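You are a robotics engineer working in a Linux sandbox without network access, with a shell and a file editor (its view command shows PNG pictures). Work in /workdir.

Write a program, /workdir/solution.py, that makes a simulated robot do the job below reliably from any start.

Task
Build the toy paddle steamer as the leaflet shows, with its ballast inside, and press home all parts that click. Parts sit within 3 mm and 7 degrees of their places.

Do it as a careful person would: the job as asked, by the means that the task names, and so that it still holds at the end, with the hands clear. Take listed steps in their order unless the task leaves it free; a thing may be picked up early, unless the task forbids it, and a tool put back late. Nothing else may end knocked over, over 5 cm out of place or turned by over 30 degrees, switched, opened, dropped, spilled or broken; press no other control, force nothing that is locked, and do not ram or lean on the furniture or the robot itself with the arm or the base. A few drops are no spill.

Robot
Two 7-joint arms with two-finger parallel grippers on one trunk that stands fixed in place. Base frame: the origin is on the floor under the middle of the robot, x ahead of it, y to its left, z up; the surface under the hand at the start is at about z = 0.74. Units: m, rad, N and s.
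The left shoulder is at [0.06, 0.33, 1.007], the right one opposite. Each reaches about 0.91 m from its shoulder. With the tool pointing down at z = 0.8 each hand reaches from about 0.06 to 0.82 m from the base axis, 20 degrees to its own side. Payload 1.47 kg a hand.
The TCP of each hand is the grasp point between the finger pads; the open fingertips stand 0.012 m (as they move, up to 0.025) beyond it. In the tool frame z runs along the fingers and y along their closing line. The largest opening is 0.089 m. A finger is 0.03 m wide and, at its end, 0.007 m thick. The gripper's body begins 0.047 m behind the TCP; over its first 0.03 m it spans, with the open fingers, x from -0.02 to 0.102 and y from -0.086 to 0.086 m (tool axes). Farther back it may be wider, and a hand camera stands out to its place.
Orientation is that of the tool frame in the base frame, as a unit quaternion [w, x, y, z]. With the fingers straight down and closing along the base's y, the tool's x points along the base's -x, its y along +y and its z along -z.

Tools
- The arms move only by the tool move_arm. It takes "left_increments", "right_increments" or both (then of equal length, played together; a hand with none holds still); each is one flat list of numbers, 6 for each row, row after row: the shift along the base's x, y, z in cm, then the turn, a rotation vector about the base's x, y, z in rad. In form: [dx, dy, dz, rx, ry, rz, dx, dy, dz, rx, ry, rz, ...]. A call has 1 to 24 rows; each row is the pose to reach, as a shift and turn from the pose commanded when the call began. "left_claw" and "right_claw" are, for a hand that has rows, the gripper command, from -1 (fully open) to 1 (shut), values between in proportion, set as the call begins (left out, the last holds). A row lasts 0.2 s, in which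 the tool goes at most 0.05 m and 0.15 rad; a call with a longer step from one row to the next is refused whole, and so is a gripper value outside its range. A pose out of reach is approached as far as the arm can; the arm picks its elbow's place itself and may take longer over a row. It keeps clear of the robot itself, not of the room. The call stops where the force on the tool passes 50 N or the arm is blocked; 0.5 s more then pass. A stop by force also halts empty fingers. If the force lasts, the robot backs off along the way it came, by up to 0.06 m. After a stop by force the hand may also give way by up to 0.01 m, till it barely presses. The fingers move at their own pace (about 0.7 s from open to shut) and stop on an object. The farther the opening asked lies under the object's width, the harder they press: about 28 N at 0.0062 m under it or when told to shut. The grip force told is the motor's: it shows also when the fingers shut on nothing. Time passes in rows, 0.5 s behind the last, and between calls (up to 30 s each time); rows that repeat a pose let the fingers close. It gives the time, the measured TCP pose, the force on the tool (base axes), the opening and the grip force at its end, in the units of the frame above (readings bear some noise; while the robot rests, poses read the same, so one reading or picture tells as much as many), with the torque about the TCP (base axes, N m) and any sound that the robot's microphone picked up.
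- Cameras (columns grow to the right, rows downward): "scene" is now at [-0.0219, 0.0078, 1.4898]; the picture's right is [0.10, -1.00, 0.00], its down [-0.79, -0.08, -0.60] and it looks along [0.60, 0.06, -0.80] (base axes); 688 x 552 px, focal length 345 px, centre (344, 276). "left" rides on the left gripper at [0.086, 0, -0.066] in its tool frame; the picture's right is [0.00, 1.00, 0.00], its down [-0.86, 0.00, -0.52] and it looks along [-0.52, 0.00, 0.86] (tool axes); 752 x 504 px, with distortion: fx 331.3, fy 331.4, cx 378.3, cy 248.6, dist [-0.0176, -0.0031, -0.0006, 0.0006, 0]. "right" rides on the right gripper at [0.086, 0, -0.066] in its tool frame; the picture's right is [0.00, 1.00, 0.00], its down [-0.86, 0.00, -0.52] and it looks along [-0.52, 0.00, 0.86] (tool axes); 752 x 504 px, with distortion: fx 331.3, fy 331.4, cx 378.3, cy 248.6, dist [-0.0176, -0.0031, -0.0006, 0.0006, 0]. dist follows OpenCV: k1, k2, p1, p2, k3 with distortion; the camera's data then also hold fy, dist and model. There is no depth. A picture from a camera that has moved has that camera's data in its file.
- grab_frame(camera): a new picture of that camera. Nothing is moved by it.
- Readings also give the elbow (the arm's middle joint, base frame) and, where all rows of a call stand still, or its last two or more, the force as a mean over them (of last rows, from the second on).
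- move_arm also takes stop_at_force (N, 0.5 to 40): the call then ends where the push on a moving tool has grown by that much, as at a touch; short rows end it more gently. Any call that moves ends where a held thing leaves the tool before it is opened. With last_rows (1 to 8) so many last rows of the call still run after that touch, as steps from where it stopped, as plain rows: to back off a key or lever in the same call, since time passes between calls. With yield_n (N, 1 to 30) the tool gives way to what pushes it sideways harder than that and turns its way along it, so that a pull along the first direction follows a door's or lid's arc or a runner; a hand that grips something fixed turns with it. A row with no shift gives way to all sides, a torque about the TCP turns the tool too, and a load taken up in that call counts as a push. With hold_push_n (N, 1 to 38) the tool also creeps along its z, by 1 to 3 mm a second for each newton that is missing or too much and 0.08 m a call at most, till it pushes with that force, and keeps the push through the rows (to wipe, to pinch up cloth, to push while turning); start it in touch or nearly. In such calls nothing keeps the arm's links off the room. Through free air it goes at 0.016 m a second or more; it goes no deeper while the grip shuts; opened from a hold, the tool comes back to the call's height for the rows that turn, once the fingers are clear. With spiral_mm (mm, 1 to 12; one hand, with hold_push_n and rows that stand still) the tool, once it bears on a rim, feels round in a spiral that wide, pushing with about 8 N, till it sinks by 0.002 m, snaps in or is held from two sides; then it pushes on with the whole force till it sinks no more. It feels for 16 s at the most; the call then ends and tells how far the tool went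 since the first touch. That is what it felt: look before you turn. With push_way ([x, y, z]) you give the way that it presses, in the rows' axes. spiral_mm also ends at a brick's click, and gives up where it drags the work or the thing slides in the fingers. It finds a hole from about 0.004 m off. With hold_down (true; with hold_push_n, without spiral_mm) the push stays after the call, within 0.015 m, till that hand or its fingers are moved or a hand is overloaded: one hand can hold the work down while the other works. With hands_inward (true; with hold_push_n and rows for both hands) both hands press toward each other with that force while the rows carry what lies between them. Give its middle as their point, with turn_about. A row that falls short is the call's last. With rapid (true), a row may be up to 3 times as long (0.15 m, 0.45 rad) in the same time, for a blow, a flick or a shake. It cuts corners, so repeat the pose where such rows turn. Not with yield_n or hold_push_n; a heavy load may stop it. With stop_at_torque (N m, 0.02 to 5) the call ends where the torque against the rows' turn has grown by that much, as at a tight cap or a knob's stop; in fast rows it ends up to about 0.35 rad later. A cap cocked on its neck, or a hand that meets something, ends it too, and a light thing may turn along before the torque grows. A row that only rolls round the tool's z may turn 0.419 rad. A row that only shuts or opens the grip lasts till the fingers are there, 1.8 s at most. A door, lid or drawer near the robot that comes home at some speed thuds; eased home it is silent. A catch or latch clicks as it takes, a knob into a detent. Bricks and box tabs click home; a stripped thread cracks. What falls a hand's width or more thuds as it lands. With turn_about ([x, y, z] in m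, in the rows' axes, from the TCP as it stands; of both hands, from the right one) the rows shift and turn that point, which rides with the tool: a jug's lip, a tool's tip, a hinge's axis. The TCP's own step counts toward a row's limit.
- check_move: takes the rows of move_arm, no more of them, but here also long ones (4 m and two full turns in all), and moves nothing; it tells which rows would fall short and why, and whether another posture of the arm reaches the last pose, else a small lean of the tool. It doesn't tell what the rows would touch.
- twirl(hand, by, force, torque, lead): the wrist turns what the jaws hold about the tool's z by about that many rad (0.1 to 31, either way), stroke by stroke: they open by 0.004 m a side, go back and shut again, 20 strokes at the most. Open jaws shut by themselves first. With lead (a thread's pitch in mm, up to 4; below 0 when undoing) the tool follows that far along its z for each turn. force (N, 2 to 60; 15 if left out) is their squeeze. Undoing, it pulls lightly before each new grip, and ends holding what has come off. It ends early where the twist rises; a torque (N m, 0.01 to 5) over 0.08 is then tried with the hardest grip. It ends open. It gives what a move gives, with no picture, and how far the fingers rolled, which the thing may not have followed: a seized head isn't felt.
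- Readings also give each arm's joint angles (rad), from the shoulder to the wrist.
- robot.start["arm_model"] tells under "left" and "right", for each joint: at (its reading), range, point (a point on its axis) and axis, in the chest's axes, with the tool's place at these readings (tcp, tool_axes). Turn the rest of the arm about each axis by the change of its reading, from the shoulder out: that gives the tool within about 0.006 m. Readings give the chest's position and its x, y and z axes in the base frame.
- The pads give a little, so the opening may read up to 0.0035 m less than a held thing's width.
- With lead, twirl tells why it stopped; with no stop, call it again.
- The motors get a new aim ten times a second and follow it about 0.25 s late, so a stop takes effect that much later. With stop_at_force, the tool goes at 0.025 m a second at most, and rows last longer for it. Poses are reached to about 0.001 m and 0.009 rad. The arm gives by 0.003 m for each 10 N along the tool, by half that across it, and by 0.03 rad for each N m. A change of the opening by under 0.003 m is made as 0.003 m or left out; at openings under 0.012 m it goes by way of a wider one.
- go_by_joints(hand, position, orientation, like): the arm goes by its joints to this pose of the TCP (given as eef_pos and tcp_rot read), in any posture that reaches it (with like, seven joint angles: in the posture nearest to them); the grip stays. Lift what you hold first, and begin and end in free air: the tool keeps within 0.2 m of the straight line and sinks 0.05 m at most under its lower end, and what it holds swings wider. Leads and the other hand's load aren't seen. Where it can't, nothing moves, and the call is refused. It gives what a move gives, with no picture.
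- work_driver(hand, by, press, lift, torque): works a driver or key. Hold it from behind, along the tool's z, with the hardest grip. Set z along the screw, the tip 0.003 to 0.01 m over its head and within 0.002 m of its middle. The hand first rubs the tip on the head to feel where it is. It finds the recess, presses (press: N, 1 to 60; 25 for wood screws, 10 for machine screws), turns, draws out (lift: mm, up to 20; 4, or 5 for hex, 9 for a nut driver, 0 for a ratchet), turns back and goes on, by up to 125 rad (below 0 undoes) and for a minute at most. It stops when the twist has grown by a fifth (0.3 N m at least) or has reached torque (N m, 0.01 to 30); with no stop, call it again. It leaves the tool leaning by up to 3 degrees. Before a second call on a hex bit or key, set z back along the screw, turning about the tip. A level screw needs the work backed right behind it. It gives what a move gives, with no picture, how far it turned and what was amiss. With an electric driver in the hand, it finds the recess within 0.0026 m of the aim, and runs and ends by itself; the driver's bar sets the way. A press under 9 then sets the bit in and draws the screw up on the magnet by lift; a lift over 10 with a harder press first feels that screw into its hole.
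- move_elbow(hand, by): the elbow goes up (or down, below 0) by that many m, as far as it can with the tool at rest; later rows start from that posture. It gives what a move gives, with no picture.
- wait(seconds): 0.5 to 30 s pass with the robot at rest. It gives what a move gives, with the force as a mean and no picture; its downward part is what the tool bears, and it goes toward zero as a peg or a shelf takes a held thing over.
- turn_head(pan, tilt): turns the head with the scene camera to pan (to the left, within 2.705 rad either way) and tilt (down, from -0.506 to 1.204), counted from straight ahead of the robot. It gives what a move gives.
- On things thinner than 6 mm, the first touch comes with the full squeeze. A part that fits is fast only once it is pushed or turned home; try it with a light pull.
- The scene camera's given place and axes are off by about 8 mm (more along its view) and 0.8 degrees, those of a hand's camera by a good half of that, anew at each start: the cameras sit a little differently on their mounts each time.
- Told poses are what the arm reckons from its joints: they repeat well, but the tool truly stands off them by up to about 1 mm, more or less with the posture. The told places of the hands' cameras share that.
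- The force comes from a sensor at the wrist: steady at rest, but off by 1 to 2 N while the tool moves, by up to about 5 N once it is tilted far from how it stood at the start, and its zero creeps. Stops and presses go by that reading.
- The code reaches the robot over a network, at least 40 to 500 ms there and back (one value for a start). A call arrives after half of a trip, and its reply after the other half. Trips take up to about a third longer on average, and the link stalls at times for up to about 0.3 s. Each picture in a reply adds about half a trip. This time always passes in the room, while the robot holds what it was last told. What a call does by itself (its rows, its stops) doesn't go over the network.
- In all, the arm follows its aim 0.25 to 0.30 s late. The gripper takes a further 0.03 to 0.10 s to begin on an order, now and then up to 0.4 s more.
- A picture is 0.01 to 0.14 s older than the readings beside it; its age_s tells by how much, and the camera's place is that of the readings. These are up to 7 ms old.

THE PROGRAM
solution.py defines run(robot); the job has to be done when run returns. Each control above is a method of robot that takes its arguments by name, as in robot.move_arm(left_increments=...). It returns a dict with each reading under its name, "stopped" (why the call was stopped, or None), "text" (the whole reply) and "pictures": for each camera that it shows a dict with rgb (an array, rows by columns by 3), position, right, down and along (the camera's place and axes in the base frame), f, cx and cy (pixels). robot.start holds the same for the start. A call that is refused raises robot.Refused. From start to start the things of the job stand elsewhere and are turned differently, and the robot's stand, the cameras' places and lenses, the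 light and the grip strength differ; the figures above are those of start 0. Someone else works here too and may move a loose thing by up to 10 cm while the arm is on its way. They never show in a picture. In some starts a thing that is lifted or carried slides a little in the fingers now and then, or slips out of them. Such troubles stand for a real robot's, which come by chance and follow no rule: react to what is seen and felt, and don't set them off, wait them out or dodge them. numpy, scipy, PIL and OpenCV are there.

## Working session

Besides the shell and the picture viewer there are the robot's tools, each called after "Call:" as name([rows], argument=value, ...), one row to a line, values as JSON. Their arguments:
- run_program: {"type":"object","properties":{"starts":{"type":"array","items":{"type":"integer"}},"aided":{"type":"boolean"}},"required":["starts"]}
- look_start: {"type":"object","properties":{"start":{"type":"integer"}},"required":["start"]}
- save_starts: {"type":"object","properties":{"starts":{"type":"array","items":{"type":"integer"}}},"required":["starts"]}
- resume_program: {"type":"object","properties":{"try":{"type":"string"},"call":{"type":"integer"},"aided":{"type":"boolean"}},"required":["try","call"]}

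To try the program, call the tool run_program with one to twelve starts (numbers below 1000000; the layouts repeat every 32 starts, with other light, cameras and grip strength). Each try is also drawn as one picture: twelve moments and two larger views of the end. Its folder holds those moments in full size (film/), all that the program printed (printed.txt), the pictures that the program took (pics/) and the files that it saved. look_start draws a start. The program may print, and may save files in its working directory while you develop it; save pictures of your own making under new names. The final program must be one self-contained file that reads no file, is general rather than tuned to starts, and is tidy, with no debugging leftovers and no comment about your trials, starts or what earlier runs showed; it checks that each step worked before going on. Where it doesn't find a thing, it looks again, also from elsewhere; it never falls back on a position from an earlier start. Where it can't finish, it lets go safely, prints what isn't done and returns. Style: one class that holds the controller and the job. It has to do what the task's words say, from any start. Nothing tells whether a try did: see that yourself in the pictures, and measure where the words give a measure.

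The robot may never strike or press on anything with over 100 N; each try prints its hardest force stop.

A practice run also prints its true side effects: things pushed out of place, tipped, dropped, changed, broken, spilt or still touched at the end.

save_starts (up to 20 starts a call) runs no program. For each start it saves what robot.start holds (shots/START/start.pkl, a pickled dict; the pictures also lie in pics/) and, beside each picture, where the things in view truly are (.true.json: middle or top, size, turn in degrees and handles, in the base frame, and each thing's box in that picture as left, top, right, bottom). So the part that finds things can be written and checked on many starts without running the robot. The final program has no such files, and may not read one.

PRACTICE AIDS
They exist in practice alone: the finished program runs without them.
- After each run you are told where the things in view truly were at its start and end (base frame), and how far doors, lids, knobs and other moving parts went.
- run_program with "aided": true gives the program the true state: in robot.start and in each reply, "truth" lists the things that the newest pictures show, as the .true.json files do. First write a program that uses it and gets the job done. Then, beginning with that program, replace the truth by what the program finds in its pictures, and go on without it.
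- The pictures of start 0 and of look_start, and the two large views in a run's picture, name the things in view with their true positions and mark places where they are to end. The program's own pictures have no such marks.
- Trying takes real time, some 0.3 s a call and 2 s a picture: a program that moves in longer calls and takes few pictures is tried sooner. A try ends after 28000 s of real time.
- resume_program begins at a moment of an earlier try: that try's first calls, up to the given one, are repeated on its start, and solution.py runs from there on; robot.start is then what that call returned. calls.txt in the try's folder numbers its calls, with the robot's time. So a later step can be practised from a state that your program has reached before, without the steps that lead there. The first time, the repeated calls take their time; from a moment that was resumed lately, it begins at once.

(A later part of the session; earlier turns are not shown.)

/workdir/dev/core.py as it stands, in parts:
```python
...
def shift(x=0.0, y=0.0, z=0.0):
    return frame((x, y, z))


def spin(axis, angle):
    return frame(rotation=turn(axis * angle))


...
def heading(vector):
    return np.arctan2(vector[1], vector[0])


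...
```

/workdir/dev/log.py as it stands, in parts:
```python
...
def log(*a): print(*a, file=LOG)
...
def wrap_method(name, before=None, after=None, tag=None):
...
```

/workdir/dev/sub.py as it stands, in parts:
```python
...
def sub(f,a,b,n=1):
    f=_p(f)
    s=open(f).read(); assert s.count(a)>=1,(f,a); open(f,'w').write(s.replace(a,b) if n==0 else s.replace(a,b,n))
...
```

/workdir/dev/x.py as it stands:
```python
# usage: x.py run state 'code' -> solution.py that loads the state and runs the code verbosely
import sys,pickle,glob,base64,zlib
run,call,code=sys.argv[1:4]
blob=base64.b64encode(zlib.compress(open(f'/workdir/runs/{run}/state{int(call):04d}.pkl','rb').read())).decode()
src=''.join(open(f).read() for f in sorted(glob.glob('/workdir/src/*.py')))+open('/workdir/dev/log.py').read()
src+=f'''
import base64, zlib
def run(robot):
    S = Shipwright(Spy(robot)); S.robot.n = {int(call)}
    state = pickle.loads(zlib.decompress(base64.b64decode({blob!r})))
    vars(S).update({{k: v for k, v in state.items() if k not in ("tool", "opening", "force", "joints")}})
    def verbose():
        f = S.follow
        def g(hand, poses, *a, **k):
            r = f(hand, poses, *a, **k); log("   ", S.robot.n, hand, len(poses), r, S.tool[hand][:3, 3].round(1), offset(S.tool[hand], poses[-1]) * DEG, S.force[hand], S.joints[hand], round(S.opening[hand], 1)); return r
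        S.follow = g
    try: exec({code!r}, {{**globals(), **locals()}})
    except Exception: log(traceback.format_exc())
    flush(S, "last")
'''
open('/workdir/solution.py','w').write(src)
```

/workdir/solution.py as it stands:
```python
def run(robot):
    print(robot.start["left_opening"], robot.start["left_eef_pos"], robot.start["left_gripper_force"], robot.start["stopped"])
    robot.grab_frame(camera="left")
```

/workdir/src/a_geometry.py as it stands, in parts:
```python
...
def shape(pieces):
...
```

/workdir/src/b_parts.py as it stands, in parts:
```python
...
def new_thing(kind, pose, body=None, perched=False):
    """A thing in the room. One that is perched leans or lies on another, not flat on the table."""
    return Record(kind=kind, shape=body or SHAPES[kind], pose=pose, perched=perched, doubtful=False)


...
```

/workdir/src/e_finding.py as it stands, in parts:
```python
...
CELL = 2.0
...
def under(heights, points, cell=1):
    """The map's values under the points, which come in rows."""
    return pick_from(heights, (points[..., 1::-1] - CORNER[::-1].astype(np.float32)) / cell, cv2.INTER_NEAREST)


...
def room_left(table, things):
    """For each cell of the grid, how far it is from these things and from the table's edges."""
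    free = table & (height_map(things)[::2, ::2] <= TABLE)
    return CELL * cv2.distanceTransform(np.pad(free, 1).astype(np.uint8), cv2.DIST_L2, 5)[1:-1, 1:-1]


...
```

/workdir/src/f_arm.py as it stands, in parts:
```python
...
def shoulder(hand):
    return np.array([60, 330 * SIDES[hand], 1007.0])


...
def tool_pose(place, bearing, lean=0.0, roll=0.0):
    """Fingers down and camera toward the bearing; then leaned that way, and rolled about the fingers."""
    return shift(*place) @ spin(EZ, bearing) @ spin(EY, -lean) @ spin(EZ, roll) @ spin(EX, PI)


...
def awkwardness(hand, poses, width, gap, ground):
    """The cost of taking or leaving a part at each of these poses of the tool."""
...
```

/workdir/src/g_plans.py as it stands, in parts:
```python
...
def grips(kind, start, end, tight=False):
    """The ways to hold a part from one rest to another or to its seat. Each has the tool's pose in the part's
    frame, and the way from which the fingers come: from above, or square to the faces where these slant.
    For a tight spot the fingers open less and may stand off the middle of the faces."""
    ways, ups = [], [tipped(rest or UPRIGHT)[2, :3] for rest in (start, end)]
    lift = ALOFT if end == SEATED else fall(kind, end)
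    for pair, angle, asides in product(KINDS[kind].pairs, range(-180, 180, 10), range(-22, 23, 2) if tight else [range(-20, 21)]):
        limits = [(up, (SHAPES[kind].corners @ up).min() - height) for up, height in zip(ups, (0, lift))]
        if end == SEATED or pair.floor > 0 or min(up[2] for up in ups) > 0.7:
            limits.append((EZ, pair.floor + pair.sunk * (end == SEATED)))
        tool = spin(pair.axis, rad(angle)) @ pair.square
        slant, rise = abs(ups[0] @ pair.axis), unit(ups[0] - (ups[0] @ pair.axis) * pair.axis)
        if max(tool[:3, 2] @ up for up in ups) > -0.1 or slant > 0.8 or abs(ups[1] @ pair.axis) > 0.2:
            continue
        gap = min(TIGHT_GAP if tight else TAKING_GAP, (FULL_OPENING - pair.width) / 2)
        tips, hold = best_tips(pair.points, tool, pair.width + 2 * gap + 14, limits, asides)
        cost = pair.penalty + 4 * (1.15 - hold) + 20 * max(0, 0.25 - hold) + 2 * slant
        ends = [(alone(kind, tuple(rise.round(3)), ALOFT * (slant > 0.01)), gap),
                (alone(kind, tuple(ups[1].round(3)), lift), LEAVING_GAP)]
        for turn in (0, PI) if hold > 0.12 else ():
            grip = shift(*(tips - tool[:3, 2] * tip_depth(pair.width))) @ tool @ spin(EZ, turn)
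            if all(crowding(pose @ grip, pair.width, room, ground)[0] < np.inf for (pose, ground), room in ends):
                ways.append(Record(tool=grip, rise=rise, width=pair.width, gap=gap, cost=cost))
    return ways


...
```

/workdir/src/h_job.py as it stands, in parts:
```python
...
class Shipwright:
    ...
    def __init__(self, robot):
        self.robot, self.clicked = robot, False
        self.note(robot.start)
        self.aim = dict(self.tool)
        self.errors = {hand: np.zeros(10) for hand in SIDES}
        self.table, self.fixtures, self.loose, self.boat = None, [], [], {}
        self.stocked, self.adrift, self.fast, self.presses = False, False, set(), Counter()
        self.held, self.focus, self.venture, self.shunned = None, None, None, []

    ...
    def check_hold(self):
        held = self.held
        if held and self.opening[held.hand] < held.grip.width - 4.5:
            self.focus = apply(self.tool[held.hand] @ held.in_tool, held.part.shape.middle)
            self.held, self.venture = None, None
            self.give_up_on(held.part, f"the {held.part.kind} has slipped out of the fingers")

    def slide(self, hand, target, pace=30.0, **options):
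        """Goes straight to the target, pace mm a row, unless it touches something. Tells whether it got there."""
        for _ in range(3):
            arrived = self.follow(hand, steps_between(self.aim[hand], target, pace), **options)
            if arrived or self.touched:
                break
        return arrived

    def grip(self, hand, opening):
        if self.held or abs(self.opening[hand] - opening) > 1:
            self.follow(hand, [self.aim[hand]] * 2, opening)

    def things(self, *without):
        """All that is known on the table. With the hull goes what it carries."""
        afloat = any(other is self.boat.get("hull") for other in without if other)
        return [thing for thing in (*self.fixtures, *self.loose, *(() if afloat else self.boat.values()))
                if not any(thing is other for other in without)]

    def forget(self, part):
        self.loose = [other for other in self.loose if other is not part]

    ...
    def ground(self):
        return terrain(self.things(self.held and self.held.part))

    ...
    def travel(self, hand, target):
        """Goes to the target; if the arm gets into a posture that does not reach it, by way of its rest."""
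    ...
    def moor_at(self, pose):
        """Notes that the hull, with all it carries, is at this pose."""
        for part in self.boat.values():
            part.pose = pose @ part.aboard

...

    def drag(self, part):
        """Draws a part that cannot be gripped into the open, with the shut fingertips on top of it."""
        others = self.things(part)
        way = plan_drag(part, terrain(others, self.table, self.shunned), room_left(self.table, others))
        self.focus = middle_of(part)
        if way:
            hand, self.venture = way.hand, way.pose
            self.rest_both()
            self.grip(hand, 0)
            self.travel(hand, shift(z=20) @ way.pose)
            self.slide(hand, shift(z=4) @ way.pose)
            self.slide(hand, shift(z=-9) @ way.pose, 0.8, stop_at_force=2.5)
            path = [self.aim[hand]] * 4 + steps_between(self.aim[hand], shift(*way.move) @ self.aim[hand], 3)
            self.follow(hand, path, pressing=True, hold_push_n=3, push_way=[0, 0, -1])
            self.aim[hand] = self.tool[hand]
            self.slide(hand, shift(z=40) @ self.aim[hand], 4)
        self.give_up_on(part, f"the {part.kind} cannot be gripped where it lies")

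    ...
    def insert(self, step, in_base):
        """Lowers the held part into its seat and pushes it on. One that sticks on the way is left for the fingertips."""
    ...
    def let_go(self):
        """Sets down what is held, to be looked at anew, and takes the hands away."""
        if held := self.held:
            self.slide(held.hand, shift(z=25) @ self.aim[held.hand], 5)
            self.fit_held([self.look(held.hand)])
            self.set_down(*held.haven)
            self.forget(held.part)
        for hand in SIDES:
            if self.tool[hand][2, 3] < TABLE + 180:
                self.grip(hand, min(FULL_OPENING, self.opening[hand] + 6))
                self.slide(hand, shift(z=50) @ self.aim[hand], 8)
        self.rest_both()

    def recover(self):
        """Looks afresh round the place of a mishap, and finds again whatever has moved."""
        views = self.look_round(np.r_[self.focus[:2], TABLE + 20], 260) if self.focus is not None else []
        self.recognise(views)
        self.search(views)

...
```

View /workdir/runs/035_start264/pics/747_left.png

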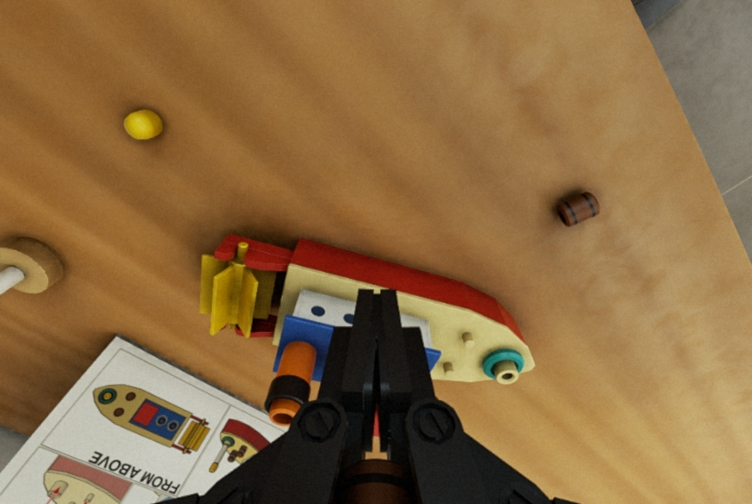

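```bash
cd /workdir; cat src/b_parts.py | sed -n 1,175p
```

```text
# ---------------------------------------------------------------- the kit
# Each part's frame has its origin under its middle, z up and x toward the bow, as it sits in the boat.

def boat_outline():
    port = [(-106, 40), (29, 40), (64, 33), (90, 19), (105.8, 3)]
    return np.array([(x, -y) for x, y in port] + port[::-1])


def hull_pieces():
    arm = np.array([(-153.8, 16.5), (-106, 16.5), (-106, 34), (-124, 40), (-133.3, 40), (-136.3, 36.2),
                    (-136.3, 26.7), (-143.7, 26.7), (-143.7, 36.2), (-146.7, 40), (-153.8, 40)])
    bearer = rim(arm, 3, 1) + rim(arm, -3, -1) + solid(np.r_[arm[:2], [(-106, 26.7), (-153.8, 26.7)]], -3, 3)
    bearer += solid(np.r_[[(-106, 26.7)], arm[2:7]], -3, 3) + solid(np.r_[arm[7:], [(-153.8, 26.7)]], -3, 3)
    bearer += edge((-153.8, 40, -3), (-153.8, 40, 3), -EX, EY) + edge((-153.8, 16.5, -3), (-153.8, 16.5, 3), -EX, -EY)
    return (walls(boat_outline(), 3.1, 0, 35, ends=(1,)) + rim(boat_outline(), 0, -1) + solid(boat_outline(), 0, 3)
            + walls(rectangle(57.1, 27.1, -16), 3, 3, 10, ends=(1,))
            + moved(shift(y=34) @ spin(EX, PI / 2), bearer) + moved(shift(y=-34) @ spin(EX, PI / 2), bearer))


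def deck_pieces():
    peg = rod(3.9, 10, 19.2, top=0.9)
    return (block(boat_outline(), 7, 10, 0.5) + solid(inset(boat_outline(), 3.6), 0, 7)
            + block(rectangle(89, 40, -46.2), 10, 22, 0.9, ends=(1,))
            + moved(shift(36, 18), peg) + moved(shift(36, -18), peg)
            + moved(shift(75.8), rod(8.5, 10, 26, top=0.6) + bore(3.5, 26, 1)))


def sun_deck_pieces():
    peg = rod(4.8, 12, 24.2, top=0.9)
    return (block(rectangle(104, 54), 8, 12, 1.2) + block(rectangle(89, 40), 0, 8, 0.9, ends=(-1,))
            + block(rectangle(23, 29, 31), 12, 20, 1.2, ends=(1,)) + moved(shift(-37), peg) + moved(shift(-8), peg))


def wheel_pieces():
    paddle = block(rectangle(19, 3, 15.5), -27, 27, 0.5)
    return moved(spin(EX, PI / 2), sum((moved(spin(EZ, k * PI / 3), paddle) for k in range(6)), [])
                 + rod(3, -41, 41, 0.6, 0.6) + rod(7.4, -29.2, 29.2, 0.6, 0.6))


def house_pieces(length, width, height, wall, portholes):
    pane = line_round(4.6, width / 2 + 0.3, 0, 1)
    panes = sum((moved(shift(x, 0, 0.6 * height) @ spin(EX, side * PI / 2), pane) for x in portholes for side in (1, -1)), [])
    return walls(rectangle(length, width), wall, 0, height, 0.4) + panes


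def barrel_pieces():
    hoops = sum((line_round(9.2, z, 1, 0) for z in (3.8, 6, 16, 18.2)), [])
    return rod(9, 0, 22, 1.8, 1.8) + bore(4, 0, -1) + hoops + line_round(7.9, 0, 0, -1) + line_round(7.9, 22, 0, 1)


def ring_pieces():
    section = [(10.3, 0), (15.3, 0), (16.35, 1.2), (16.55, 4.9), (13.6, 8), (11.3, 8), (9, 5.1), (9.1, 1.2)]
    creases = line_round(16.55, 4.9, 1, 0) + line_round(9, 5.1, -1, 0)
    return lathe([(*corner, 0) for corner in section], hollow=True) + creases


def leaflet_pieces():
    """The leaning sheet, as steps that enclose it with some room at the sides."""
    return sum((solid(rectangle(10, 450, x + 5), 0, 1.6 * (x + 10)) for x in range(0, 160, 10)), [])


SHAPES = {name: shape(pieces) for name, pieces in {
    "hull": hull_pieces(),
    "wheel": wheel_pieces(),
    "ballast": block(rectangle(50, 20), 0, 16, 1.3) + rim(rectangle(49.8, 19.8), 15.5, 1),
    "deck": deck_pieces(),
    "cabin": house_pieces(96.1, 47.1, 30, 3.1, (-33, -11, 11, 33)),
    "sun deck": sun_deck_pieces(),
    "funnel": rod(10.55, 0, 26.1, 0.8, 0.8) + rod(8.1, 26.1, 46, top=1.9) + bore(4.8, 0, -1) + bore(5.3, 46, 1),
    "band": lathe([(8.5, 0, 0.7), (11.8, 0, 1), (11.8, 14, 1), (8.5, 14, 0.7)], hollow=True),
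    "wheelhouse": house_pieces(30, 36, 26, 3, (0,)),
    "roof": block(rectangle(36, 42), 6, 15, 3.2) + block(rectangle(23, 29), 0, 6, 0.9, ends=(-1,)),
    "ring": ring_pieces(),
    "barrel": barrel_pieces(),
    "mast": rod(3.2, 0, 15.5, foot=0.8) + rod(6.2, 15.5, 63.5, 0.6, 0.6) + rod(3.1, 63.5, 74, top=0.8),
    "lamp": rod(8, 0, 18, 1.5, 7.3),
    "holder": rod(22, 0, 17.5, 0.6, 0.6),
    "leaflet": leaflet_pieces(),
}.items()}


def portholes(places, width, height):
    return [(shift(x, side * width / 2, 0.6 * height + 1.8) @ spin(EX, -side * PI / 2), 9 * np.array([EX, -EX]))
            for x in places for side in (1, -1)]


# Dark marks that tell which end of a part is its foot: a pose that faces outward, and plain points beside it.
MARKS = {"barrel": [(spin(EX, PI), 6 * circle(12))], "wheelhouse": portholes([0], 36, 26),
         "cabin": portholes([-33, -11, 11, 33], 47.1, 30)}

TABLE = 740.0
ROUND = 24
# Ways to rest: pitch and roll in degrees.
UPRIGHT, LYING, ON_SIDE, OVERTURNED, SEATED = (0, 0), (90, 0), (0, 90), (180, 0), None
# The slants from which a part falls upright when it is let go.
LEANS = {"barrel": [(20, 0)], "band": [(20, 0)], "lamp": [(20, 0)], "ring": [(70, 0)], "roof": [(70, 0)],
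         "sun deck": [(70, 0), (-70, 0)]}
# How far over the table the small flat parts must be let go at that slant, for the fingers to clear it.
FALLS = {"ring": 22, "roof": 21}


def faces(axis, width, across, heights, floor=-5.0, sunk=0.0, origin=np.eye(4), penalty=0.0):
    """Two opposite faces to grip: the closing axis, their distance and their extent, all from origin.
    The fingers must stay over floor, and sunk higher yet in the part's seat."""
    points = [a * abs(np.cross(axis, EZ)) + z * EZ
              for a in np.arange(across[0], across[1] + 0.1, 4) for z in np.arange(heights[0], heights[1] + 0.1)]
    square = frame(rotation=origin[:3, :3] @ np.c_[np.cross(EZ, axis), axis, -EZ])
    return Record(axis=square[:3, 1], square=square, width=width, points=apply(origin, points), floor=floor, sunk=sunk,
                  penalty=penalty)


def end_faces(length):
    """The ends of a round part that lies."""
    return faces(EY, length, (-4, 4), (-4, 4), origin=shift(z=length / 2) @ spin(EX, PI / 2), penalty=1)


def kind_of_part(count, tint, folds, rests, *pairs):
    """How many there are, their colour, their symmetry about z, their ways to rest and their faces to grip."""
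    return Record(count=count, tint=tint, folds=folds, rests=rests, pairs=pairs)


# In the order of the search: where two kinds share a colour, the larger comes first.
KINDS = {
    "hull": kind_of_part(1, "red", 1, [UPRIGHT], faces(EY, 80, (-20, 12), (14, 34))),
    "deck": kind_of_part(1, "cream", 1, [UPRIGHT], faces(EY, 40, (-34, -2), (11, 21), 10),
                         faces(EX, 17, (0, 0), (12, 25), 10, 99, shift(75.8), 3)),
    "sun deck": kind_of_part(1, "blue", 1, [UPRIGHT, OVERTURNED], faces(EY, 54, (-16, 16), (9, 11), 0),
                             faces(EX, 23, (-12, 12), (13, 19), 12, 99, shift(31), 2)),
    "wheel": kind_of_part(1, "yellow", 2, [UPRIGHT], faces(EY, 54, (-12, 12), (14, 21), 12.3),
                          faces(EX, 27.6, (-16, 16), (20, 21), 4)),
    "cabin": kind_of_part(1, "pale", 2, [UPRIGHT, OVERTURNED, ON_SIDE, LYING], faces(EY, 47.2, (-16, 16), (12, 29), 0),
                          faces(EY, 30, (-12, 12), (21, 23), origin=shift(z=15) @ spin(EX, -PI / 2), penalty=1)),
    "wheelhouse": kind_of_part(1, "green", 2, [UPRIGHT, OVERTURNED, ON_SIDE, LYING],
                               faces(EY, 36, (-14, 14), (10, 25), 0), faces(EX, 30, (-16, 16), (10, 25), 0)),
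    "roof": kind_of_part(1, "red", 2, [UPRIGHT, OVERTURNED], faces(EY, 42, (-16, 16), (9, 12), 0),
                         faces(EX, 36, (-16, 16), (9, 12), 0), faces(EY, 42, (0, 0), (9, 12), 0, penalty=2)),
    "ring": kind_of_part(1, "teal", ROUND, [UPRIGHT, OVERTURNED], faces(EY, 33, (0, 0), (3, 5), 0)),
    "lamp": kind_of_part(1, "yellow", ROUND, [UPRIGHT, LYING], faces(EY, 16, (0, 0), (2, 11)), end_faces(18)),
    "funnel": kind_of_part(2, "orange", ROUND, [LYING, UPRIGHT, OVERTURNED], faces(EY, 21.1, (0, 0), (2, 25), 0),
                           faces(EY, 16.2, (0, 0), (30, 44), 27, 99, penalty=2.5), end_faces(46)),
    "mast": kind_of_part(1, "pale", ROUND, [UPRIGHT, LYING], faces(EY, 12.4, (0, 0), (40, 63), 16),
                         faces(EY, 12.4, (0, 0), (52, 56), 16, penalty=2), end_faces(74)),
    "ballast": kind_of_part(1, "pale", 2, [UPRIGHT, ON_SIDE], faces(EY, 20, (-16, 16), (8, 15), 0, 7),
                            faces(EX, 50, (-8, 8), (8, 15), 0, 7)),
    "band": kind_of_part(2, "black", ROUND, [UPRIGHT, LYING], faces(EY, 23.6, (0, 0), (2, 13)), end_faces(14)),
    "barrel": kind_of_part(2, "brown", ROUND, [LYING, UPRIGHT, OVERTURNED], faces(EY, 18, (0, 0), (2, 20), 0),
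                           end_faces(22)),
}
HOLDER_FLOOR = 4.0


def new_thing(kind, pose, body=None, perched=False):
    """A thing in the room. One that is perched leans or lies on another, not flat on the table."""
    return Record(kind=kind, shape=body or SHAPES[kind], pose=pose, perched=perched, doubtful=False)


def middle_of(thing):
    return apply(thing.pose, thing.shape.middle)


def surface(solids, spacing):
    """Points all over the solids' faces."""
    points = []
    for corners in solids:
        for a, b, c in corners[ConvexHull(corners).simplices]:
            count = int(max(norm(b - a), norm(c - a), norm(c - b)) / spacing) + 1
            u, v = np.array(np.triu_indices(count + 1))[..., None] / count
            points.append(a + u * (b - a) + (1 - v) * (c - a))
    points = np.vstack(points)
    return points[np.unique((1.5 * points / spacing).round(), axis=0, return_index=True)[1]]


@cache
```

```bash
cd /workdir; cat src/f_arm.py; sed -n 175,250p src/b_parts.py; cat dev/sub.py
```

```text
# ---------------------------------------------------------------- the arms

SIDES = {"left": 1, "right": -1}
UPPER_ARM, FOREARM, LONGEST_SPAN = 297.7, 351.2, 642.0


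def shoulder(hand):
    return np.array([60, 330 * SIDES[hand], 1007.0])


def angle_about(axis, start, end):
    return np.arctan2((axis * np.cross(start, end)).sum(-1), (start * end).sum(-1))


def corner_angle(side, other, opposite):
    return np.arccos(np.clip((side ** 2 + other ** 2 - opposite ** 2) / (2 * side * other), -1, 1))


def posture(hand, pose):
    """How the arm reaches the pose, or each of many, with its elbow straight above the line from shoulder to wrist."""
    along = pose[..., :3, 2]
    flange = forearm = pose[..., :3, 3] - 247 * along - shoulder(hand)
    for _ in range(5):
        crank = unit(forearm - along * (forearm * along).sum(-1, keepdims=True))
        wrist = flange - 76 * crank
        span, outward_way = norm(wrist, axis=-1), unit(wrist * (1, 1, 0))
        rise = np.arcsin(wrist[..., 2] / span)
        slope = rise - corner_angle(FOREARM, span, UPPER_ARM) - 0.2225
        forearm = outward_way * np.cos(slope)[..., None] + EZ * np.sin(slope)[..., None]
    lean, mirror = PI / 2 - rise - corner_angle(UPPER_ARM, span, FOREARM) - 0.1773, -SIDES[hand]
    joints = [mirror * heading(wrist), lean, 0 * lean, PI / 2 - slope - lean,
              mirror * angle_about(forearm, np.cross(EZ, outward_way), np.cross(crank, along)),
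              np.arccos((forearm * along).sum(-1)), mirror * angle_about(along, crank, pose[..., :3, 0])]
    return Record(joints=np.array(joints), span=span, wrist=wrist + shoulder(hand), forearm=forearm,
                  hinge=np.cross(crank, along))


def strain(arm):
    """How awkward a posture is; infinite where it is out of reach or too near a joint's limit."""
    roll, bend, twist = abs(arm.joints[4:])
    cost = np.maximum(0, arm.span - 600) / 40 + 3 * np.maximum(0, 0.55 - bend) + 30 * np.maximum(0, 0.33 - bend)
    cost += 0.1 * twist + 1.5 * np.maximum(0, twist - 1.4) ** 2 + 2 * np.maximum(0, roll - 1.6) ** 2
    return np.where((arm.span > 190) & (arm.span < LONGEST_SPAN) & (twist < 2.5) & (roll < 2.4), cost, np.inf)


def within_reach(hand, pose):
    """The pose, brought toward the shoulder as far as the arm needs."""
    for _ in range(3):
        arm = posture(hand, pose)
        pose = shift(*min(0, LONGEST_SPAN - arm.span) * unit((arm.wrist - shoulder(hand)) * (1, 1, 0))) @ pose
    return pose


def tool_pose(place, bearing, lean=0.0, roll=0.0):
    """Fingers down and camera toward the bearing; then leaned that way, and rolled about the fingers."""
    return shift(*place) @ spin(EZ, bearing) @ spin(EY, -lean) @ spin(EZ, roll) @ spin(EX, PI)


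def viewing_pose(hand, point, distance, lean, roll):
    """The tool's pose for its camera to look at the point, leaning away from the shoulder."""
    pose = tool_pose((0, 0, 0), heading(point - shoulder(hand)), lean, roll)
    return shift(*(point - apply(pose, CAMERA_PLACE + distance * CAMERA_WAY))) @ pose


def reached_by(hand, model, joints):
    """The tool's pose at these joint angles, by the robot's own model of the arm."""
    pose = frame(1000 * np.array(model["tcp"]), np.array(model["tool_axes"]).T)
    for point, axis, turn in list(zip(1000 * np.array(model["point"]), np.array(model["axis"]), joints - model["at"]))[::-1]:
        pose = shift(*point) @ spin(axis, turn) @ shift(*-point) @ pose
    return frame(pose[:3, 3] + shoulder(hand)[2] * EZ, Rotation.from_matrix(pose[:3, :3]).as_matrix())


def route(hand, start, end):
    """Poses from start to end along which the wrist neither straightens nor winds up. For that, the fingers may
    swing by way of pointing down, and may twist the long way round."""
    shares, routes = np.linspace(0, 1, 50), []
    for bow in (0, 0.5, 1.5):
        poses = [start]
        for share in shares[1:]:
            between = start + share * (end - start)
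            swing = np.cross(poses[-1][:3, 2], unit(between[:3, 2] - 4 * bow * share * (1 - share) * EZ))
            poses.append(nudged(poses[-1], np.r_[(between - poses[-1])[:3, 3], unit(swing) * np.arcsin(norm(swing))]))
        short_way = angle_about(end[:3, 2], poses[-1][:3, 0], end[:3, 0])
        for twist in (short_way, short_way - 2 * PI * np.sign(short_way)):
            path = np.array([pose @ spin(EZ, twist * share) for pose, share in zip(poses, shares)])
            wrist = abs(posture(hand, path).joints[4:]) * [[1], [-1], [1]]
            excess = np.maximum(0, wrist.max(1) - np.maximum(wrist[:, [0, -1]].max(1) + 0.04, (2.0, -0.5, 2.6)))
            routes.append((excess @ (5, 20, 20) + 0.3 * bow + 0.1 * abs(twist), path))
    return min(routes, key=lambda entry: entry[0])[1]


# ---------------------------------------------------------------- keeping clear of things

@cache
def finger_points(opening, deeper=0.0):
    points, sparse = surface(finger_pieces(opening), 4), surface(finger_pieces(opening), 8)
    return np.r_[points[points[:, 2] > 8], sparse[sparse[:, 2] <= 8]] + deeper * EZ


BODY_POINTS = surface(body_pieces(), 20)
HALF_BALL = 62 * np.vstack([np.cos(dip) * circle(count) - np.sin(dip) * EZ
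                            for dip, count in ((0, 16), (0.4, 15), (0.8, 11), (1.2, 6), (PI / 2, 1))])
LEEWAY = 40


def terrain(things, table=None, shunned=()):
    """The things' heights, each widened a little, some more and generously. Beside the table may be a wall.
    The shunned poses of the tool are those at which something went wrong."""
    heights = height_map(things)
    if table is not None:
        sides = GRID[table][:, 1]
        y = np.arange(heights.shape[1]) + CORNER[1]
        heights[:, (y < sides.min() - LEEWAY) | (y > sides.max() + LEEWAY)] = 2 * TABLE
    return Record(fine=cv2.dilate(heights, disc(1)), middling=cv2.dilate(heights, disc(5)),
                  coarse=cv2.dilate(heights, disc(9)), shunned=shunned)


def headroom(heights, points):
    return (points[..., 2] - under(heights, points)).min(1) if len(points) else np.zeros(0)


def placed(poses, points):
    """A row of the points for each of the poses."""
    points = np.c_[points, np.ones(len(points))].astype(np.float32)
    return (np.reshape(poses, (-1, 4, 4))[:, :3].astype(np.float32) @ points.T).transpose(0, 2, 1)


def links(hand, poses):
    """Points under the wrist, which is wide along its hinge, and under the forearm, for each of the poses."""
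    arm = posture(hand, poses)
    middles = (35 * arm.hinge, -35 * arm.hinge, -70 * arm.forearm, -150 * arm.forearm)
    return np.concatenate([(arm.wrist + middle)[:, None] + HALF_BALL for middle in middles], 1)


def crowding(poses, width, gap, ground):
    """The cost of coming straight down to each pose with the fingers a gap wider than width on each side."""
    opening = round(width + 2 * gap)
    fingers = placed(poses, finger_points(opening, round(tip_depth(width) - tip_depth(opening), 1)))
    room = headroom(ground.coarse, placed(poses, BODY_POINTS))
    cost = 0.6 * (headroom(ground.middling, fingers) < 0.4) + np.maximum(0, 20 - room) / 20
    return np.where((headroom(ground.fine, fingers) > 0.4) & (room > 4), cost, np.inf)


def awkwardness(hand, poses, width, gap, ground):
    """The cost of taking or leaving a part at each of these poses of the tool."""
    cost = strain(posture(hand, poses)) + 0.6 * (1 + poses[:, 2, 2])
    cost[posture(hand, shift(z=60) @ poses).span > LONGEST_SPAN + 3] = np.inf
    for pose in ground.shunned:
        cost += (norm(poses[:, :3, 3] - pose[:3, 3], axis=1) < 12) & (norm((poses - pose)[:, :3, :3], axis=(1, 2)) < 0.6)
    within = np.flatnonzero(cost < np.inf)
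    for some in np.array_split(within, len(within) // 100 + 1):
        room = headroom(ground.coarse, links(hand, poses[some]))
        cost[some] += crowding(poses[some], width, gap, ground) + np.where(room > 4, np.maximum(0, 30 - room) / 15, np.inf)
    return cost
@cache
def part_points(kind):
    return surface(SHAPES[kind].solids, 8)


def folds(kind, pose):
    """In how many turns about the vertical the part looks the same."""
    return KINDS[kind].folds if abs(pose[2, 2]) > 0.97 else 1


def likenesses(kind, pose):
    count = folds(kind, pose)
    return np.array([pose @ spin(EZ, 2 * PI * k / count) for k in range(count)])


def in_holder(kind, pose):
    return kind == "mast" and pose[2, 2] > 0.9


def settled(kind, pose):
    """The pose at the height where the part rests."""
    level = TABLE + HOLDER_FLOOR * in_holder(kind, pose)
    return shift(z=level - apply(pose, SHAPES[kind].corners)[:, 2].min()) @ pose


def tipped(rest):
    return spin(EY, rad(rest[0])) @ spin(EX, rad(rest[1]))


def fall(kind, rest):
    return FALLS.get(kind, 0) if rest in LEANS.get(kind, []) else 0


def resting(kind, rest):
    """The pose of a part that rests or is let go this way, with its middle over the origin."""
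    return shift(z=fall(kind, rest)) @ settled(kind, tipped(rest) @ shift(*-SHAPES[kind].middle))


def released(kind, pose, rest):
    """Where a part comes to rest that is let go in this pose. One that leans falls upright about its lowest corner."""
    corner = SHAPES[kind].corners[apply(pose, SHAPES[kind].corners)[:, 2].argmin()]
    return settled(kind, pose if rest in KINDS[kind].rests else pose @ shift(*corner) @ inv(tipped(rest)) @ shift(*-corner))


def rest_of(part):
    """The way that the part rests: one of the usual ones, or else its own pitch and roll."""
    up = part.pose[2, :3]
    usual = max(KINDS[part.kind].rests, key=lambda rest: tipped(rest)[2, :3] @ up)
    if tipped(usual)[2, :3] @ up > 0.995:
        return usual
    if abs(up[1]) < 0.02:
        return round(np.degrees(np.arctan2(-up[0], up[2]))), 0
    return round(np.degrees(np.arcsin(-up[0]))), round(np.degrees(np.arctan2(up[1], up[2])))


def as_laid_out(part):
    """Whether the part rests on the table in its most usual way."""
    return not part.perched and rest_of(part) == KINDS[part.kind].rests[0]


def plainest(kind, pose):
    """Of the poses in which the part looks the same, the one that is nearest to a usual way to rest."""
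    if KINDS[kind].folds == ROUND:
        pose = pose @ spin(EZ, heading(-pose[2]))
    middle = shift(*SHAPES[kind].middle)
    turns = [spin(EZ, PI * k) for k in range(2 if KINDS[kind].folds == 2 else 1)]
    if kind == "wheel":
        turns = [spin(EY, PI * k / 3) for k in range(6)]
    if kind in ("ballast", "band"):
        turns += [turn @ spin(EY, PI) for turn in turns]
    ups = np.array([tipped(rest)[2, :3] for rest in KINDS[kind].rests])
    return max((pose @ middle @ turn @ inv(middle) for turn in turns), key=lambda pose: (ups @ pose[2, :3]).max())
def _p(f): return '/workdir/'+(f if '/' in f else f'src/{f}.py')
def sub(f,a,b,n=1):
    f=_p(f)
    s=open(f).read(); assert s.count(a)>=1,(f,a); open(f,'w').write(s.replace(a,b) if n==0 else s.replace(a,b,n))
def between(f,a,b,new):
    f=_p(f)
    s=open(f).read(); i=s.index(a); j=s.index(b,i) if b else len(s); open(f,'w').write(s[:i]+new+s[j:])
```

```bash
cd /workdir; cat src/a_geometry.py
```

```text
"""Builds the toy paddle steamer. Lengths are in mm and angles in rad, unless said otherwise."""

from collections import Counter
from contextlib import suppress
from functools import cache, lru_cache
from itertools import product
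from types import SimpleNamespace as Record

import cv2
import numpy as np
from numpy.linalg import norm
from scipy.ndimage import maximum_filter
from scipy.spatial import ConvexHull
from scipy.spatial.transform import Rotation

EX, EY, EZ = np.eye(3)
PI = np.pi
rad = np.radians


# ---------------------------------------------------------------- frames

def unit(vector):
    return vector / np.maximum(norm(vector, axis=-1, keepdims=True), 1e-12)


def frame(place=(0, 0, 0), rotation=np.eye(3)):
    pose = np.eye(4)
    pose[:3, :3], pose[:3, 3] = rotation, place
    return pose


def shift(x=0.0, y=0.0, z=0.0):
    return frame((x, y, z))


def spin(axis, angle):
    return frame(rotation=cv2.Rodrigues(axis * float(angle))[0])


def inv(pose):
    return frame(-pose[:3, :3].T @ pose[:3, 3], pose[:3, :3].T)


def apply(pose, points):
    return np.asarray(points, float) @ pose[:3, :3].T + pose[:3, 3]


def nudged(pose, step):
    """The pose shifted by step[:3] and turned about its own origin by step[3:]."""
    return frame(pose[:3, 3] + step[:3], cv2.Rodrigues(np.array(step[3:], float))[0] @ pose[:3, :3])


def offset(pose, origin):
    """The step that nudges origin into pose."""
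    return np.r_[pose[:3, 3] - origin[:3, 3], Rotation.from_matrix(pose[:3, :3] @ origin[:3, :3].T).as_rotvec()]


def heading(vector):
    return np.arctan2(vector[..., 1], vector[..., 0])


def wrap(angle):
    return (angle + PI) % (2 * PI) - PI


# ---------------------------------------------------------------- shapes
# A shape is made of pieces. Those with three columns are the corners of a convex solid. The others
# sample a rounded edge: centre of its fillet, direction, the two faces' normals, radius, sharpness.

def rectangle(length, width, x=0.0, y=0.0):
    return np.array([(-1, -1), (1, -1), (1, 1), (-1, 1)]) * (length / 2, width / 2) + (x, y)


def circle(count):
    angles = (np.arange(count) + 0.5) * 2 * PI / count
    return np.c_[np.cos(angles), np.sin(angles), np.zeros(count)]


def outward(polygon):
    along = unit(np.roll(polygon, -1, 0) - polygon)
    return np.c_[along[:, 1], -along[:, 0]]


def inset(polygon, by):
    after = outward(polygon)
    before = np.roll(after, 1, 0)
    return polygon - by * (before + after) / (1 + (before * after).sum(1))[:, None]


def samples(corners, along, first, second, radius, sharp=True):
    corners, along, first, second = np.broadcast_arrays(corners, along, first, second)
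    core = corners - radius * (first + second) / (1 + (first * second).sum(1))[:, None]
    return [np.c_[core, along, first, second, np.tile([radius, sharp and radius < 1.3], (len(core), 1))]]


def edge(start, end, first, second, radius=0.0, sharp=True, spacing=2.5):
    start, end = np.array(start, float), np.array(end, float)
    count = max(1, round(norm(end - start) / spacing))
    share = (np.arange(count)[:, None] + 0.5) / count
    return samples(start + share * (end - start), unit(end - start), first, second, radius, sharp)


def rim(polygon, z, up, side=1, radius=0.0):
    return sum((edge([*a, z], [*b, z], side * np.r_[normal, 0], up * EZ, radius)
                for a, b, normal in zip(polygon, np.roll(polygon, -1, 0), outward(polygon))), [])


def posts(polygon, low, high, radius=0.0):
    after = np.c_[outward(polygon), np.zeros(len(polygon))]
    return sum((edge([*point, low], [*point, high], a, b, radius, a @ b < 0.7)
                for point, a, b in zip(polygon, np.roll(after, 1, 0), after)), [])


def solid(polygon, low, high):
    return [np.array([(*point, z) for z in (low, high) for point in polygon], float)]


def block(polygon, low, high, radius=0.0, ends=(1, -1)):
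    rims = sum((rim(polygon, high if up > 0 else low, up, 1, radius) for up in ends), [])
    return solid(inset(polygon, 0.25 * radius), low, high) + posts(polygon, low, high, radius) + rims


def walls(polygon, thick, low, high, radius=0.0, ends=(1, -1)):
    inner = inset(polygon, thick)
    pieces = posts(polygon, low, high, radius)
    for i in range(len(polygon)):
        pieces += solid([polygon[i - 1], polygon[i], inner[i], inner[i - 1]], low, high)
    for up in ends:
        z = high if up > 0 else low
        pieces += rim(polygon, z, up, 1, radius) + rim(inner, z, up, -1, radius)
    return pieces


def lathe(profile, hollow=False):
    """A body round the z axis, from its convex section: corners (radius, z, fillet), anticlockwise.
    A fillet of None marks a corner that runs into something else."""
    section = np.array([corner[:2] for corner in profile], float)
    normals, pieces, outline = outward(section), [], []
    for i, (size, z, fillet) in enumerate(profile):
        (r0, z0), (r1, z1) = normals[i - 1], normals[i]
        cut = 0.6 * (fillet or 0)
        outline += [(size + cut * z0, z - cut * r0), (size - cut * z1, z + cut * r1)]
        if fillet is not None:
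            out = circle(max(12, round(4 * size)))
            pieces += samples(out * size + z * EZ, np.cross(EZ, out), r0 * out + z0 * EZ, r1 * out + z1 * EZ,
                              fillet, r0 * r1 + z0 * z1 < 0.5)
        if r1 > 0.99:
            _, top, above = profile[i + 1]
            for a, b in ((EX, EY), (EY, -EX), (-EX, -EY), (-EY, EX)):
                corner = (a + b) * size
                pieces += edge(corner + (z + (fillet or 0)) * EZ, corner + (top - (above or 0)) * EZ,
                               a, b, size, False, 1.5)
    spokes = [np.array([out * size + z * EZ for size, z in outline]) for out in circle(12)]
    if hollow:
        return pieces + [np.r_[spokes[i - 1], spokes[i]] for i in range(12)]
    return pieces + [np.vstack(spokes)]


def rod(size, low, high, foot=None, top=None):
    return lathe([(0, low, None), (size, low, foot), (size, high, top), (0, high, None)])


def bore(size, z, up, fillet=0.8):
    out = circle(max(12, round(4 * size)))
    return samples(out * size + z * EZ, np.cross(EZ, out), -out, up * EZ, fillet)


def line_round(size, z, outward_share, upward_share):
    """A line drawn round the z axis, on a face that looks so far outward and upward."""
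    out = circle(max(12, round(3 * size)))
    normal = unit(outward_share * out + upward_share * EZ)
    return samples(out * size + z * EZ, np.cross(EZ, out), normal, normal, 0)


def moved(pose, pieces):
    result = [piece.copy() for piece in pieces]
    for piece in result:
        piece[:, :3] = apply(pose, piece[:, :3])
        for column in range(3, min(piece.shape[1], 12), 3):
            piece[:, column:column + 3] = piece[:, column:column + 3] @ pose[:3, :3].T
    return result


def shape(pieces):
    solids = [piece for piece in pieces if piece.shape[1] == 3]
    rows = np.vstack([np.zeros((0, 14))] + [piece for piece in pieces if piece.shape[1] > 3])
    planes = [np.unique(ConvexHull(corners).equations.round(4), axis=0) for corners in solids]
    corners = np.vstack(solids)
    middle = (corners.min(0) + corners.max(0)) / 2
    return Record(core=rows[:, :3], along=rows[:, 3:6], first=rows[:, 6:9], second=rows[:, 9:12],
                  radius=rows[:, 12], sharp=rows[:, 13] > 0, pieces=pieces, solids=solids, corners=corners,
                  middle=middle, extent=norm(corners - middle, axis=1).max(), planes=np.vstack(planes),
                  starts=np.cumsum([0] + [len(group) for group in planes[:-1]]))


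def hidden(body, eye, points):
    """Which points the body hides from the eye, all in the body's frame."""
    way = points - eye
    near = norm(np.cross(unit(way), body.middle - eye), axis=1) < body.extent
    result = np.zeros(len(points), bool)
    if near.any():
        rate = way[near] @ body.planes[:, :3].T
        share = -(body.planes @ np.r_[eye, 1]) / np.where(rate == 0, 1e-12, rate)
        enter = np.maximum.reduceat(np.where(rate < 0, share, 0), body.starts, 1)
        leave = np.minimum.reduceat(np.where(rate >= 0, share, 1), body.starts, 1)
        result[near] = (np.maximum(enter, 0) < np.minimum(leave, 1)).any(1)
    return result


def contour(body, eye):
    """The body's edges as the eye sees them: points, normals across the line of sight, which of
    them are outlines, and points just clear of the surface."""
    sight = eye - body.core
    first = (sight * body.first).sum(1) > body.radius
    second = (sight * body.second).sum(1) > body.radius
    seen = (first != second) | (first & body.sharp)
    sight, along, radius, outline = sight[seen], body.along[seen], body.radius[seen, None], (first != second)[seen]
    sight = sight - along * (sight * along).sum(1)[:, None]
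    lean = np.minimum(radius / norm(sight, axis=1)[:, None], 1)
    corner = unit(body.first[seen] + body.second[seen])
    across = np.cross(along, unit(sight))
    across *= np.where((across * corner).sum(1) < 0, -1, 1)[:, None]
    across = np.where(outline[:, None], lean * unit(sight) + np.sqrt(1 - lean ** 2) * across, across)
    normal = np.where(outline[:, None], across, corner)
    points = body.core[seen] + radius * normal
    clear = points + (0.35 + np.minimum(0.45 * radius, 0.9)) * normal
    seen = ~hidden(body, eye, clear)
    return points[seen], across[seen], outline[seen], clear[seen]
```

```bash
cd /workdir; cp -r src /tmp/src_035; python - <<'E'
import sys; sys.path.insert(0,'dev')
from sub import *
sub('h_job','''        self.held, self.focus, self.venture, self.shunned = None, None, None, []''','''        self.held, self.lost, self.focus, self.venture, self.shunned = None, None, None, None, []''')
sub('h_job','''            self.held, self.venture = None, None
            self.give_up_on''','''            self.held, self.lost, self.venture = None, held, None
            self.give_up_on''')
sub('h_job','''    def drag(self, part):''','''    def shake_out(self):
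        """Opens the hand low over a free spot, as a part that has slipped may still be caught behind the fingertips."""
        hand, extent, self.lost = self.lost.hand, self.lost.part.shape.extent, None
        spots = np.mgrid[380:700:40, -400:401:40, 0:1].reshape(3, -1).T + (TABLE + 40) * EZ
        poses = np.array([tool_pose(spot, heading(spot - shoulder(hand))) for spot in spots])
        apart = norm((spots - self.focus)[:, :2], axis=1) - extent
        room = np.minimum(under(room_left(self.table, self.things()), spots[None], CELL)[0], apart)
        costs = awkwardness(hand, poses, FULL_OPENING, 0, self.ground()) + apart / 100 - np.minimum(room, 100) / 10
        self.slide(hand, shift(z=40) @ self.aim[hand], 8)
        self.travel(hand, shift(z=60) @ poses[costs.argmin()])
        self.slide(hand, poses[costs.argmin()], 3, stop_at_force=3)
        self.grip(hand, FULL_OPENING)

    def drag(self, part):''')
sub('h_job','''            self.forget(held.part)
        for hand in SIDES:''','''            self.forget(held.part)
        if self.lost:
            self.shake_out()
        for hand in SIDES:''')
sub('g_plans','''    for pair, angle, asides in product(KINDS[kind].pairs, range(-180, 180, 10), range(-22, 23, 2) if tight else [range(-20, 21)]):''','''    stands = range(-22, 23, 2) if tight else [range(-20, 21)]
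    for pair, angle, asides in product(KINDS[kind].pairs, range(-180, 180, 10), stands):''')
E
cat >> dev/log.py <<'E'
wrap_method("shake_out", before=lambda S: log(f"== [{S.robot.n}] SHAKE OUT", S.focus, S.opening), after=lambda S, *a: log("  shaken at", [t[:3, 3].round() for t in S.tool.values()]))
E
awk 'length>130{print FILENAME": "FNR}' src/*.py; ls runs/034_start264/state* | tail -4; grep -n "room_left" -A12 src/e_finding.py | head -40; sed -n 170,187p runs/034_start264/log.txt | cut -c1-200
```

```text
runs/034_start264/state0046.pkl
runs/034_start264/state0086.pkl
44:def room_left(table, things):
45-    """For each cell of the grid, how far it is from these things and from the table's edges."""
46-    free = table & (height_map(things)[::2, ::2] <= TABLE)
47-    return CELL * cv2.distanceTransform(np.pad(free, 1).astype(np.uint8), cv2.DIST_L2, 5)[1:-1, 1:-1]
48-
49-
50-def hsv(image):
51-    colours = cv2.cvtColor((image / 255).astype(np.float32), cv2.COLOR_RGB2HSV)
52-    colours[..., 0] = (colours[..., 0] + 60) % 360 - 60
53-    return colours
54-
55-
56-def tinted(view, tint):
--
236:    room, found = room_left(table, known), []
237-    span = np.ptp(apply(tipped(KINDS[kind].rests[0]), SHAPES[kind].corners), axis=0)
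238-    shares = colour_maps(views, KINDS[kind].tint, TABLE + span[2] * np.array([0.35, 0.6, 0.85]), known).mean(0)
239-    for place, _ in patches(shares * (room > 8), *span[:2], 10):
240-        found += [thing for thing in locate(kind, place, views, known, body)
241-                  if under(room, middle_of(thing)[None, None], CELL) > 4]
242-        found = distinct(found)
243-        if sum(thing.score > 0.72 for thing in found) >= count:
244-            break
245-    return [thing for thing in found[:count] if thing.score > least]
246-
247-
248-def distinct(things):
--
261:    inland = room_left(table, [thing for thing in known if thing.kind == "leaflet"]) > 12
262-    width, length = np.sort(np.ptp(SHAPES[kind].corners, axis=0))[1:]
263-    found = [(contrast, np.r_[place, level])
264-             for level, shares in zip(levels, colour_maps(views, KINDS[kind].tint, levels, known))
265-             for place, contrast in patches(shares ** 2 * (inland & (level < support + 30)), length, width, count)]
266-    chosen = []
267-    for _, point in sorted(found, key=lambda entry: -entry[0]):
268-        if all(norm((point - other)[:2]) > max(30, 0.5 * length) for other in chosen):
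269-            chosen.append(point)
270-    return chosen[:count]
271-
272-
  recognised; adrift False missing {'ring': 1}
  examine ring at [ 571. -138.  744.] found 0.86 at [ 571. -138.  744.] rest (0, 0) perched False
  things lamp:0.87 mast:0.88 barrel:0.77 barrel:0.79 ring:0.86 missing {} hull [603.1 -19.8] 118 reach [636.3]
== [647] ring -> life ring left cost 3.0 w33 tilt 0/0 at [ 571. -138.] clock 1309.0 real 1364
  picked [-1.   0.7  0. ] score 0.81 open -1.0 [ 0.3  1.  -0.3  1.1 -1.2]
  held [-0.1  0.6 -0.1 -0.  -0.2 -0. ] 0.84 other 0.85 [-0.2  0.6  0.1 -0.  -0.2 -0. ]
  boat [-0.8 -0.2 -0.   0.2 -0.1  0.2] 0.73
  [668] F2.5 stop [-0.  -0.1 14.2  0.1  0.1 -0.1] f [-0.1 -0.1  0.4] open -1.0 [ 0.1  1.8 -0.1  0.9 -0. ]
  [670] F2.5 stop [ 0.6  0.8 14.6 -0.4  0.   0.3] f [-0.2 -0.3  0.6] open -1.0 [ 0.1  1.8 -0.1  0.8 -0. ]
  [672] F2.5 stop [-0.   0.6 13.6  0.1 -0.4 -0.1] f [ 0.1 -0.2  0.1] open -1.0 [ 0.1  1.8 -0.1  0.8 -0. ]
  [674] F2.5 free [-0.7  0.4 11.6  0.1  0.1 -0.1] f [ 0.3 -0.3  0.2] open -1.0 [ 0.1  1.8 -0.1  0.8 -0. ]
  [675] F4 stop [-0.2  0.   0.1  0.1  0.1  0.3] f [ 0.3 -0.1  0.7] open -1.0 [ 0.1  1.8 -0.1  0.8 -0. ]
  push grip none 6/2@-0.0 6/1@-0.0 8/1@-0.0 1/0@0.1
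  boat [ 0.4  0.2 -0.3  0.1  0.   0.1] 0.86
  sits life ring 1 [-0.3 -0.2  0.2 -0.1 -0.  -0. ] 0.85 other 0.86 [ 0.  -0.4  0.9 -0.4 -0.4  0. ]
#### harness beside barrel (90, 0) True
== [682] barrel -> (90, 0) left cost 0.8 w18 tilt 0/0 at [412. -94.] clock 1369.1 real 1433
  picked [-1.2 -0.4  0.1] score 0.89 open 0.0 [ 0.5  1.9 -0.4  0.8 -0.1]
```

```bash
cd /workdir; ls runs/034_start264 | wc -l; ls runs/034_start264 | tail -12; python - <<'E'
import subprocess
code='''
S.robot.n = 692
S.aim = dict(S.tool)
hull = S.boat["hull"]; hull.pose = shift(603.1, -19.8, TABLE) @ spin(EZ, rad(118))
for step in JOINTS[:11]:
    part = new_thing(step.kind, np.eye(4)); part.aboard = S.boat[step.base].aboard @ step.seat; S.boat[step.name] = part
    if step.press: S.fast.add(step.name)
S.moor_at(hull.pose)
S.loose = [p for p in S.loose if p.kind in ("mast", "lamp")]
S.lost = Record(hand="left", part=new_thing("barrel", np.eye(4))); S.focus = S.tool["left"][:3, 3]
verbose()
S.let_go()
del S.follow
S.recover()
'''
subprocess.run(['python','dev/x.py','034_start264','86',code])
E
```

```text
711
v1368_examine_barrel.jpg
v1368_examine_barrel.pkl
v1370_examine_barrel.jpg
v1370_examine_barrel.pkl
v1372_examine_barrel.jpg
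v1372_examine_barrel.pkl
v1376_examine_barrel.jpg
v1376_examine_barrel.pkl
v1378_examine_barrel.jpg
v1378_examine_barrel.pkl
v1380_examine_barrel.jpg
v1380_examine_barrel.pkl
```

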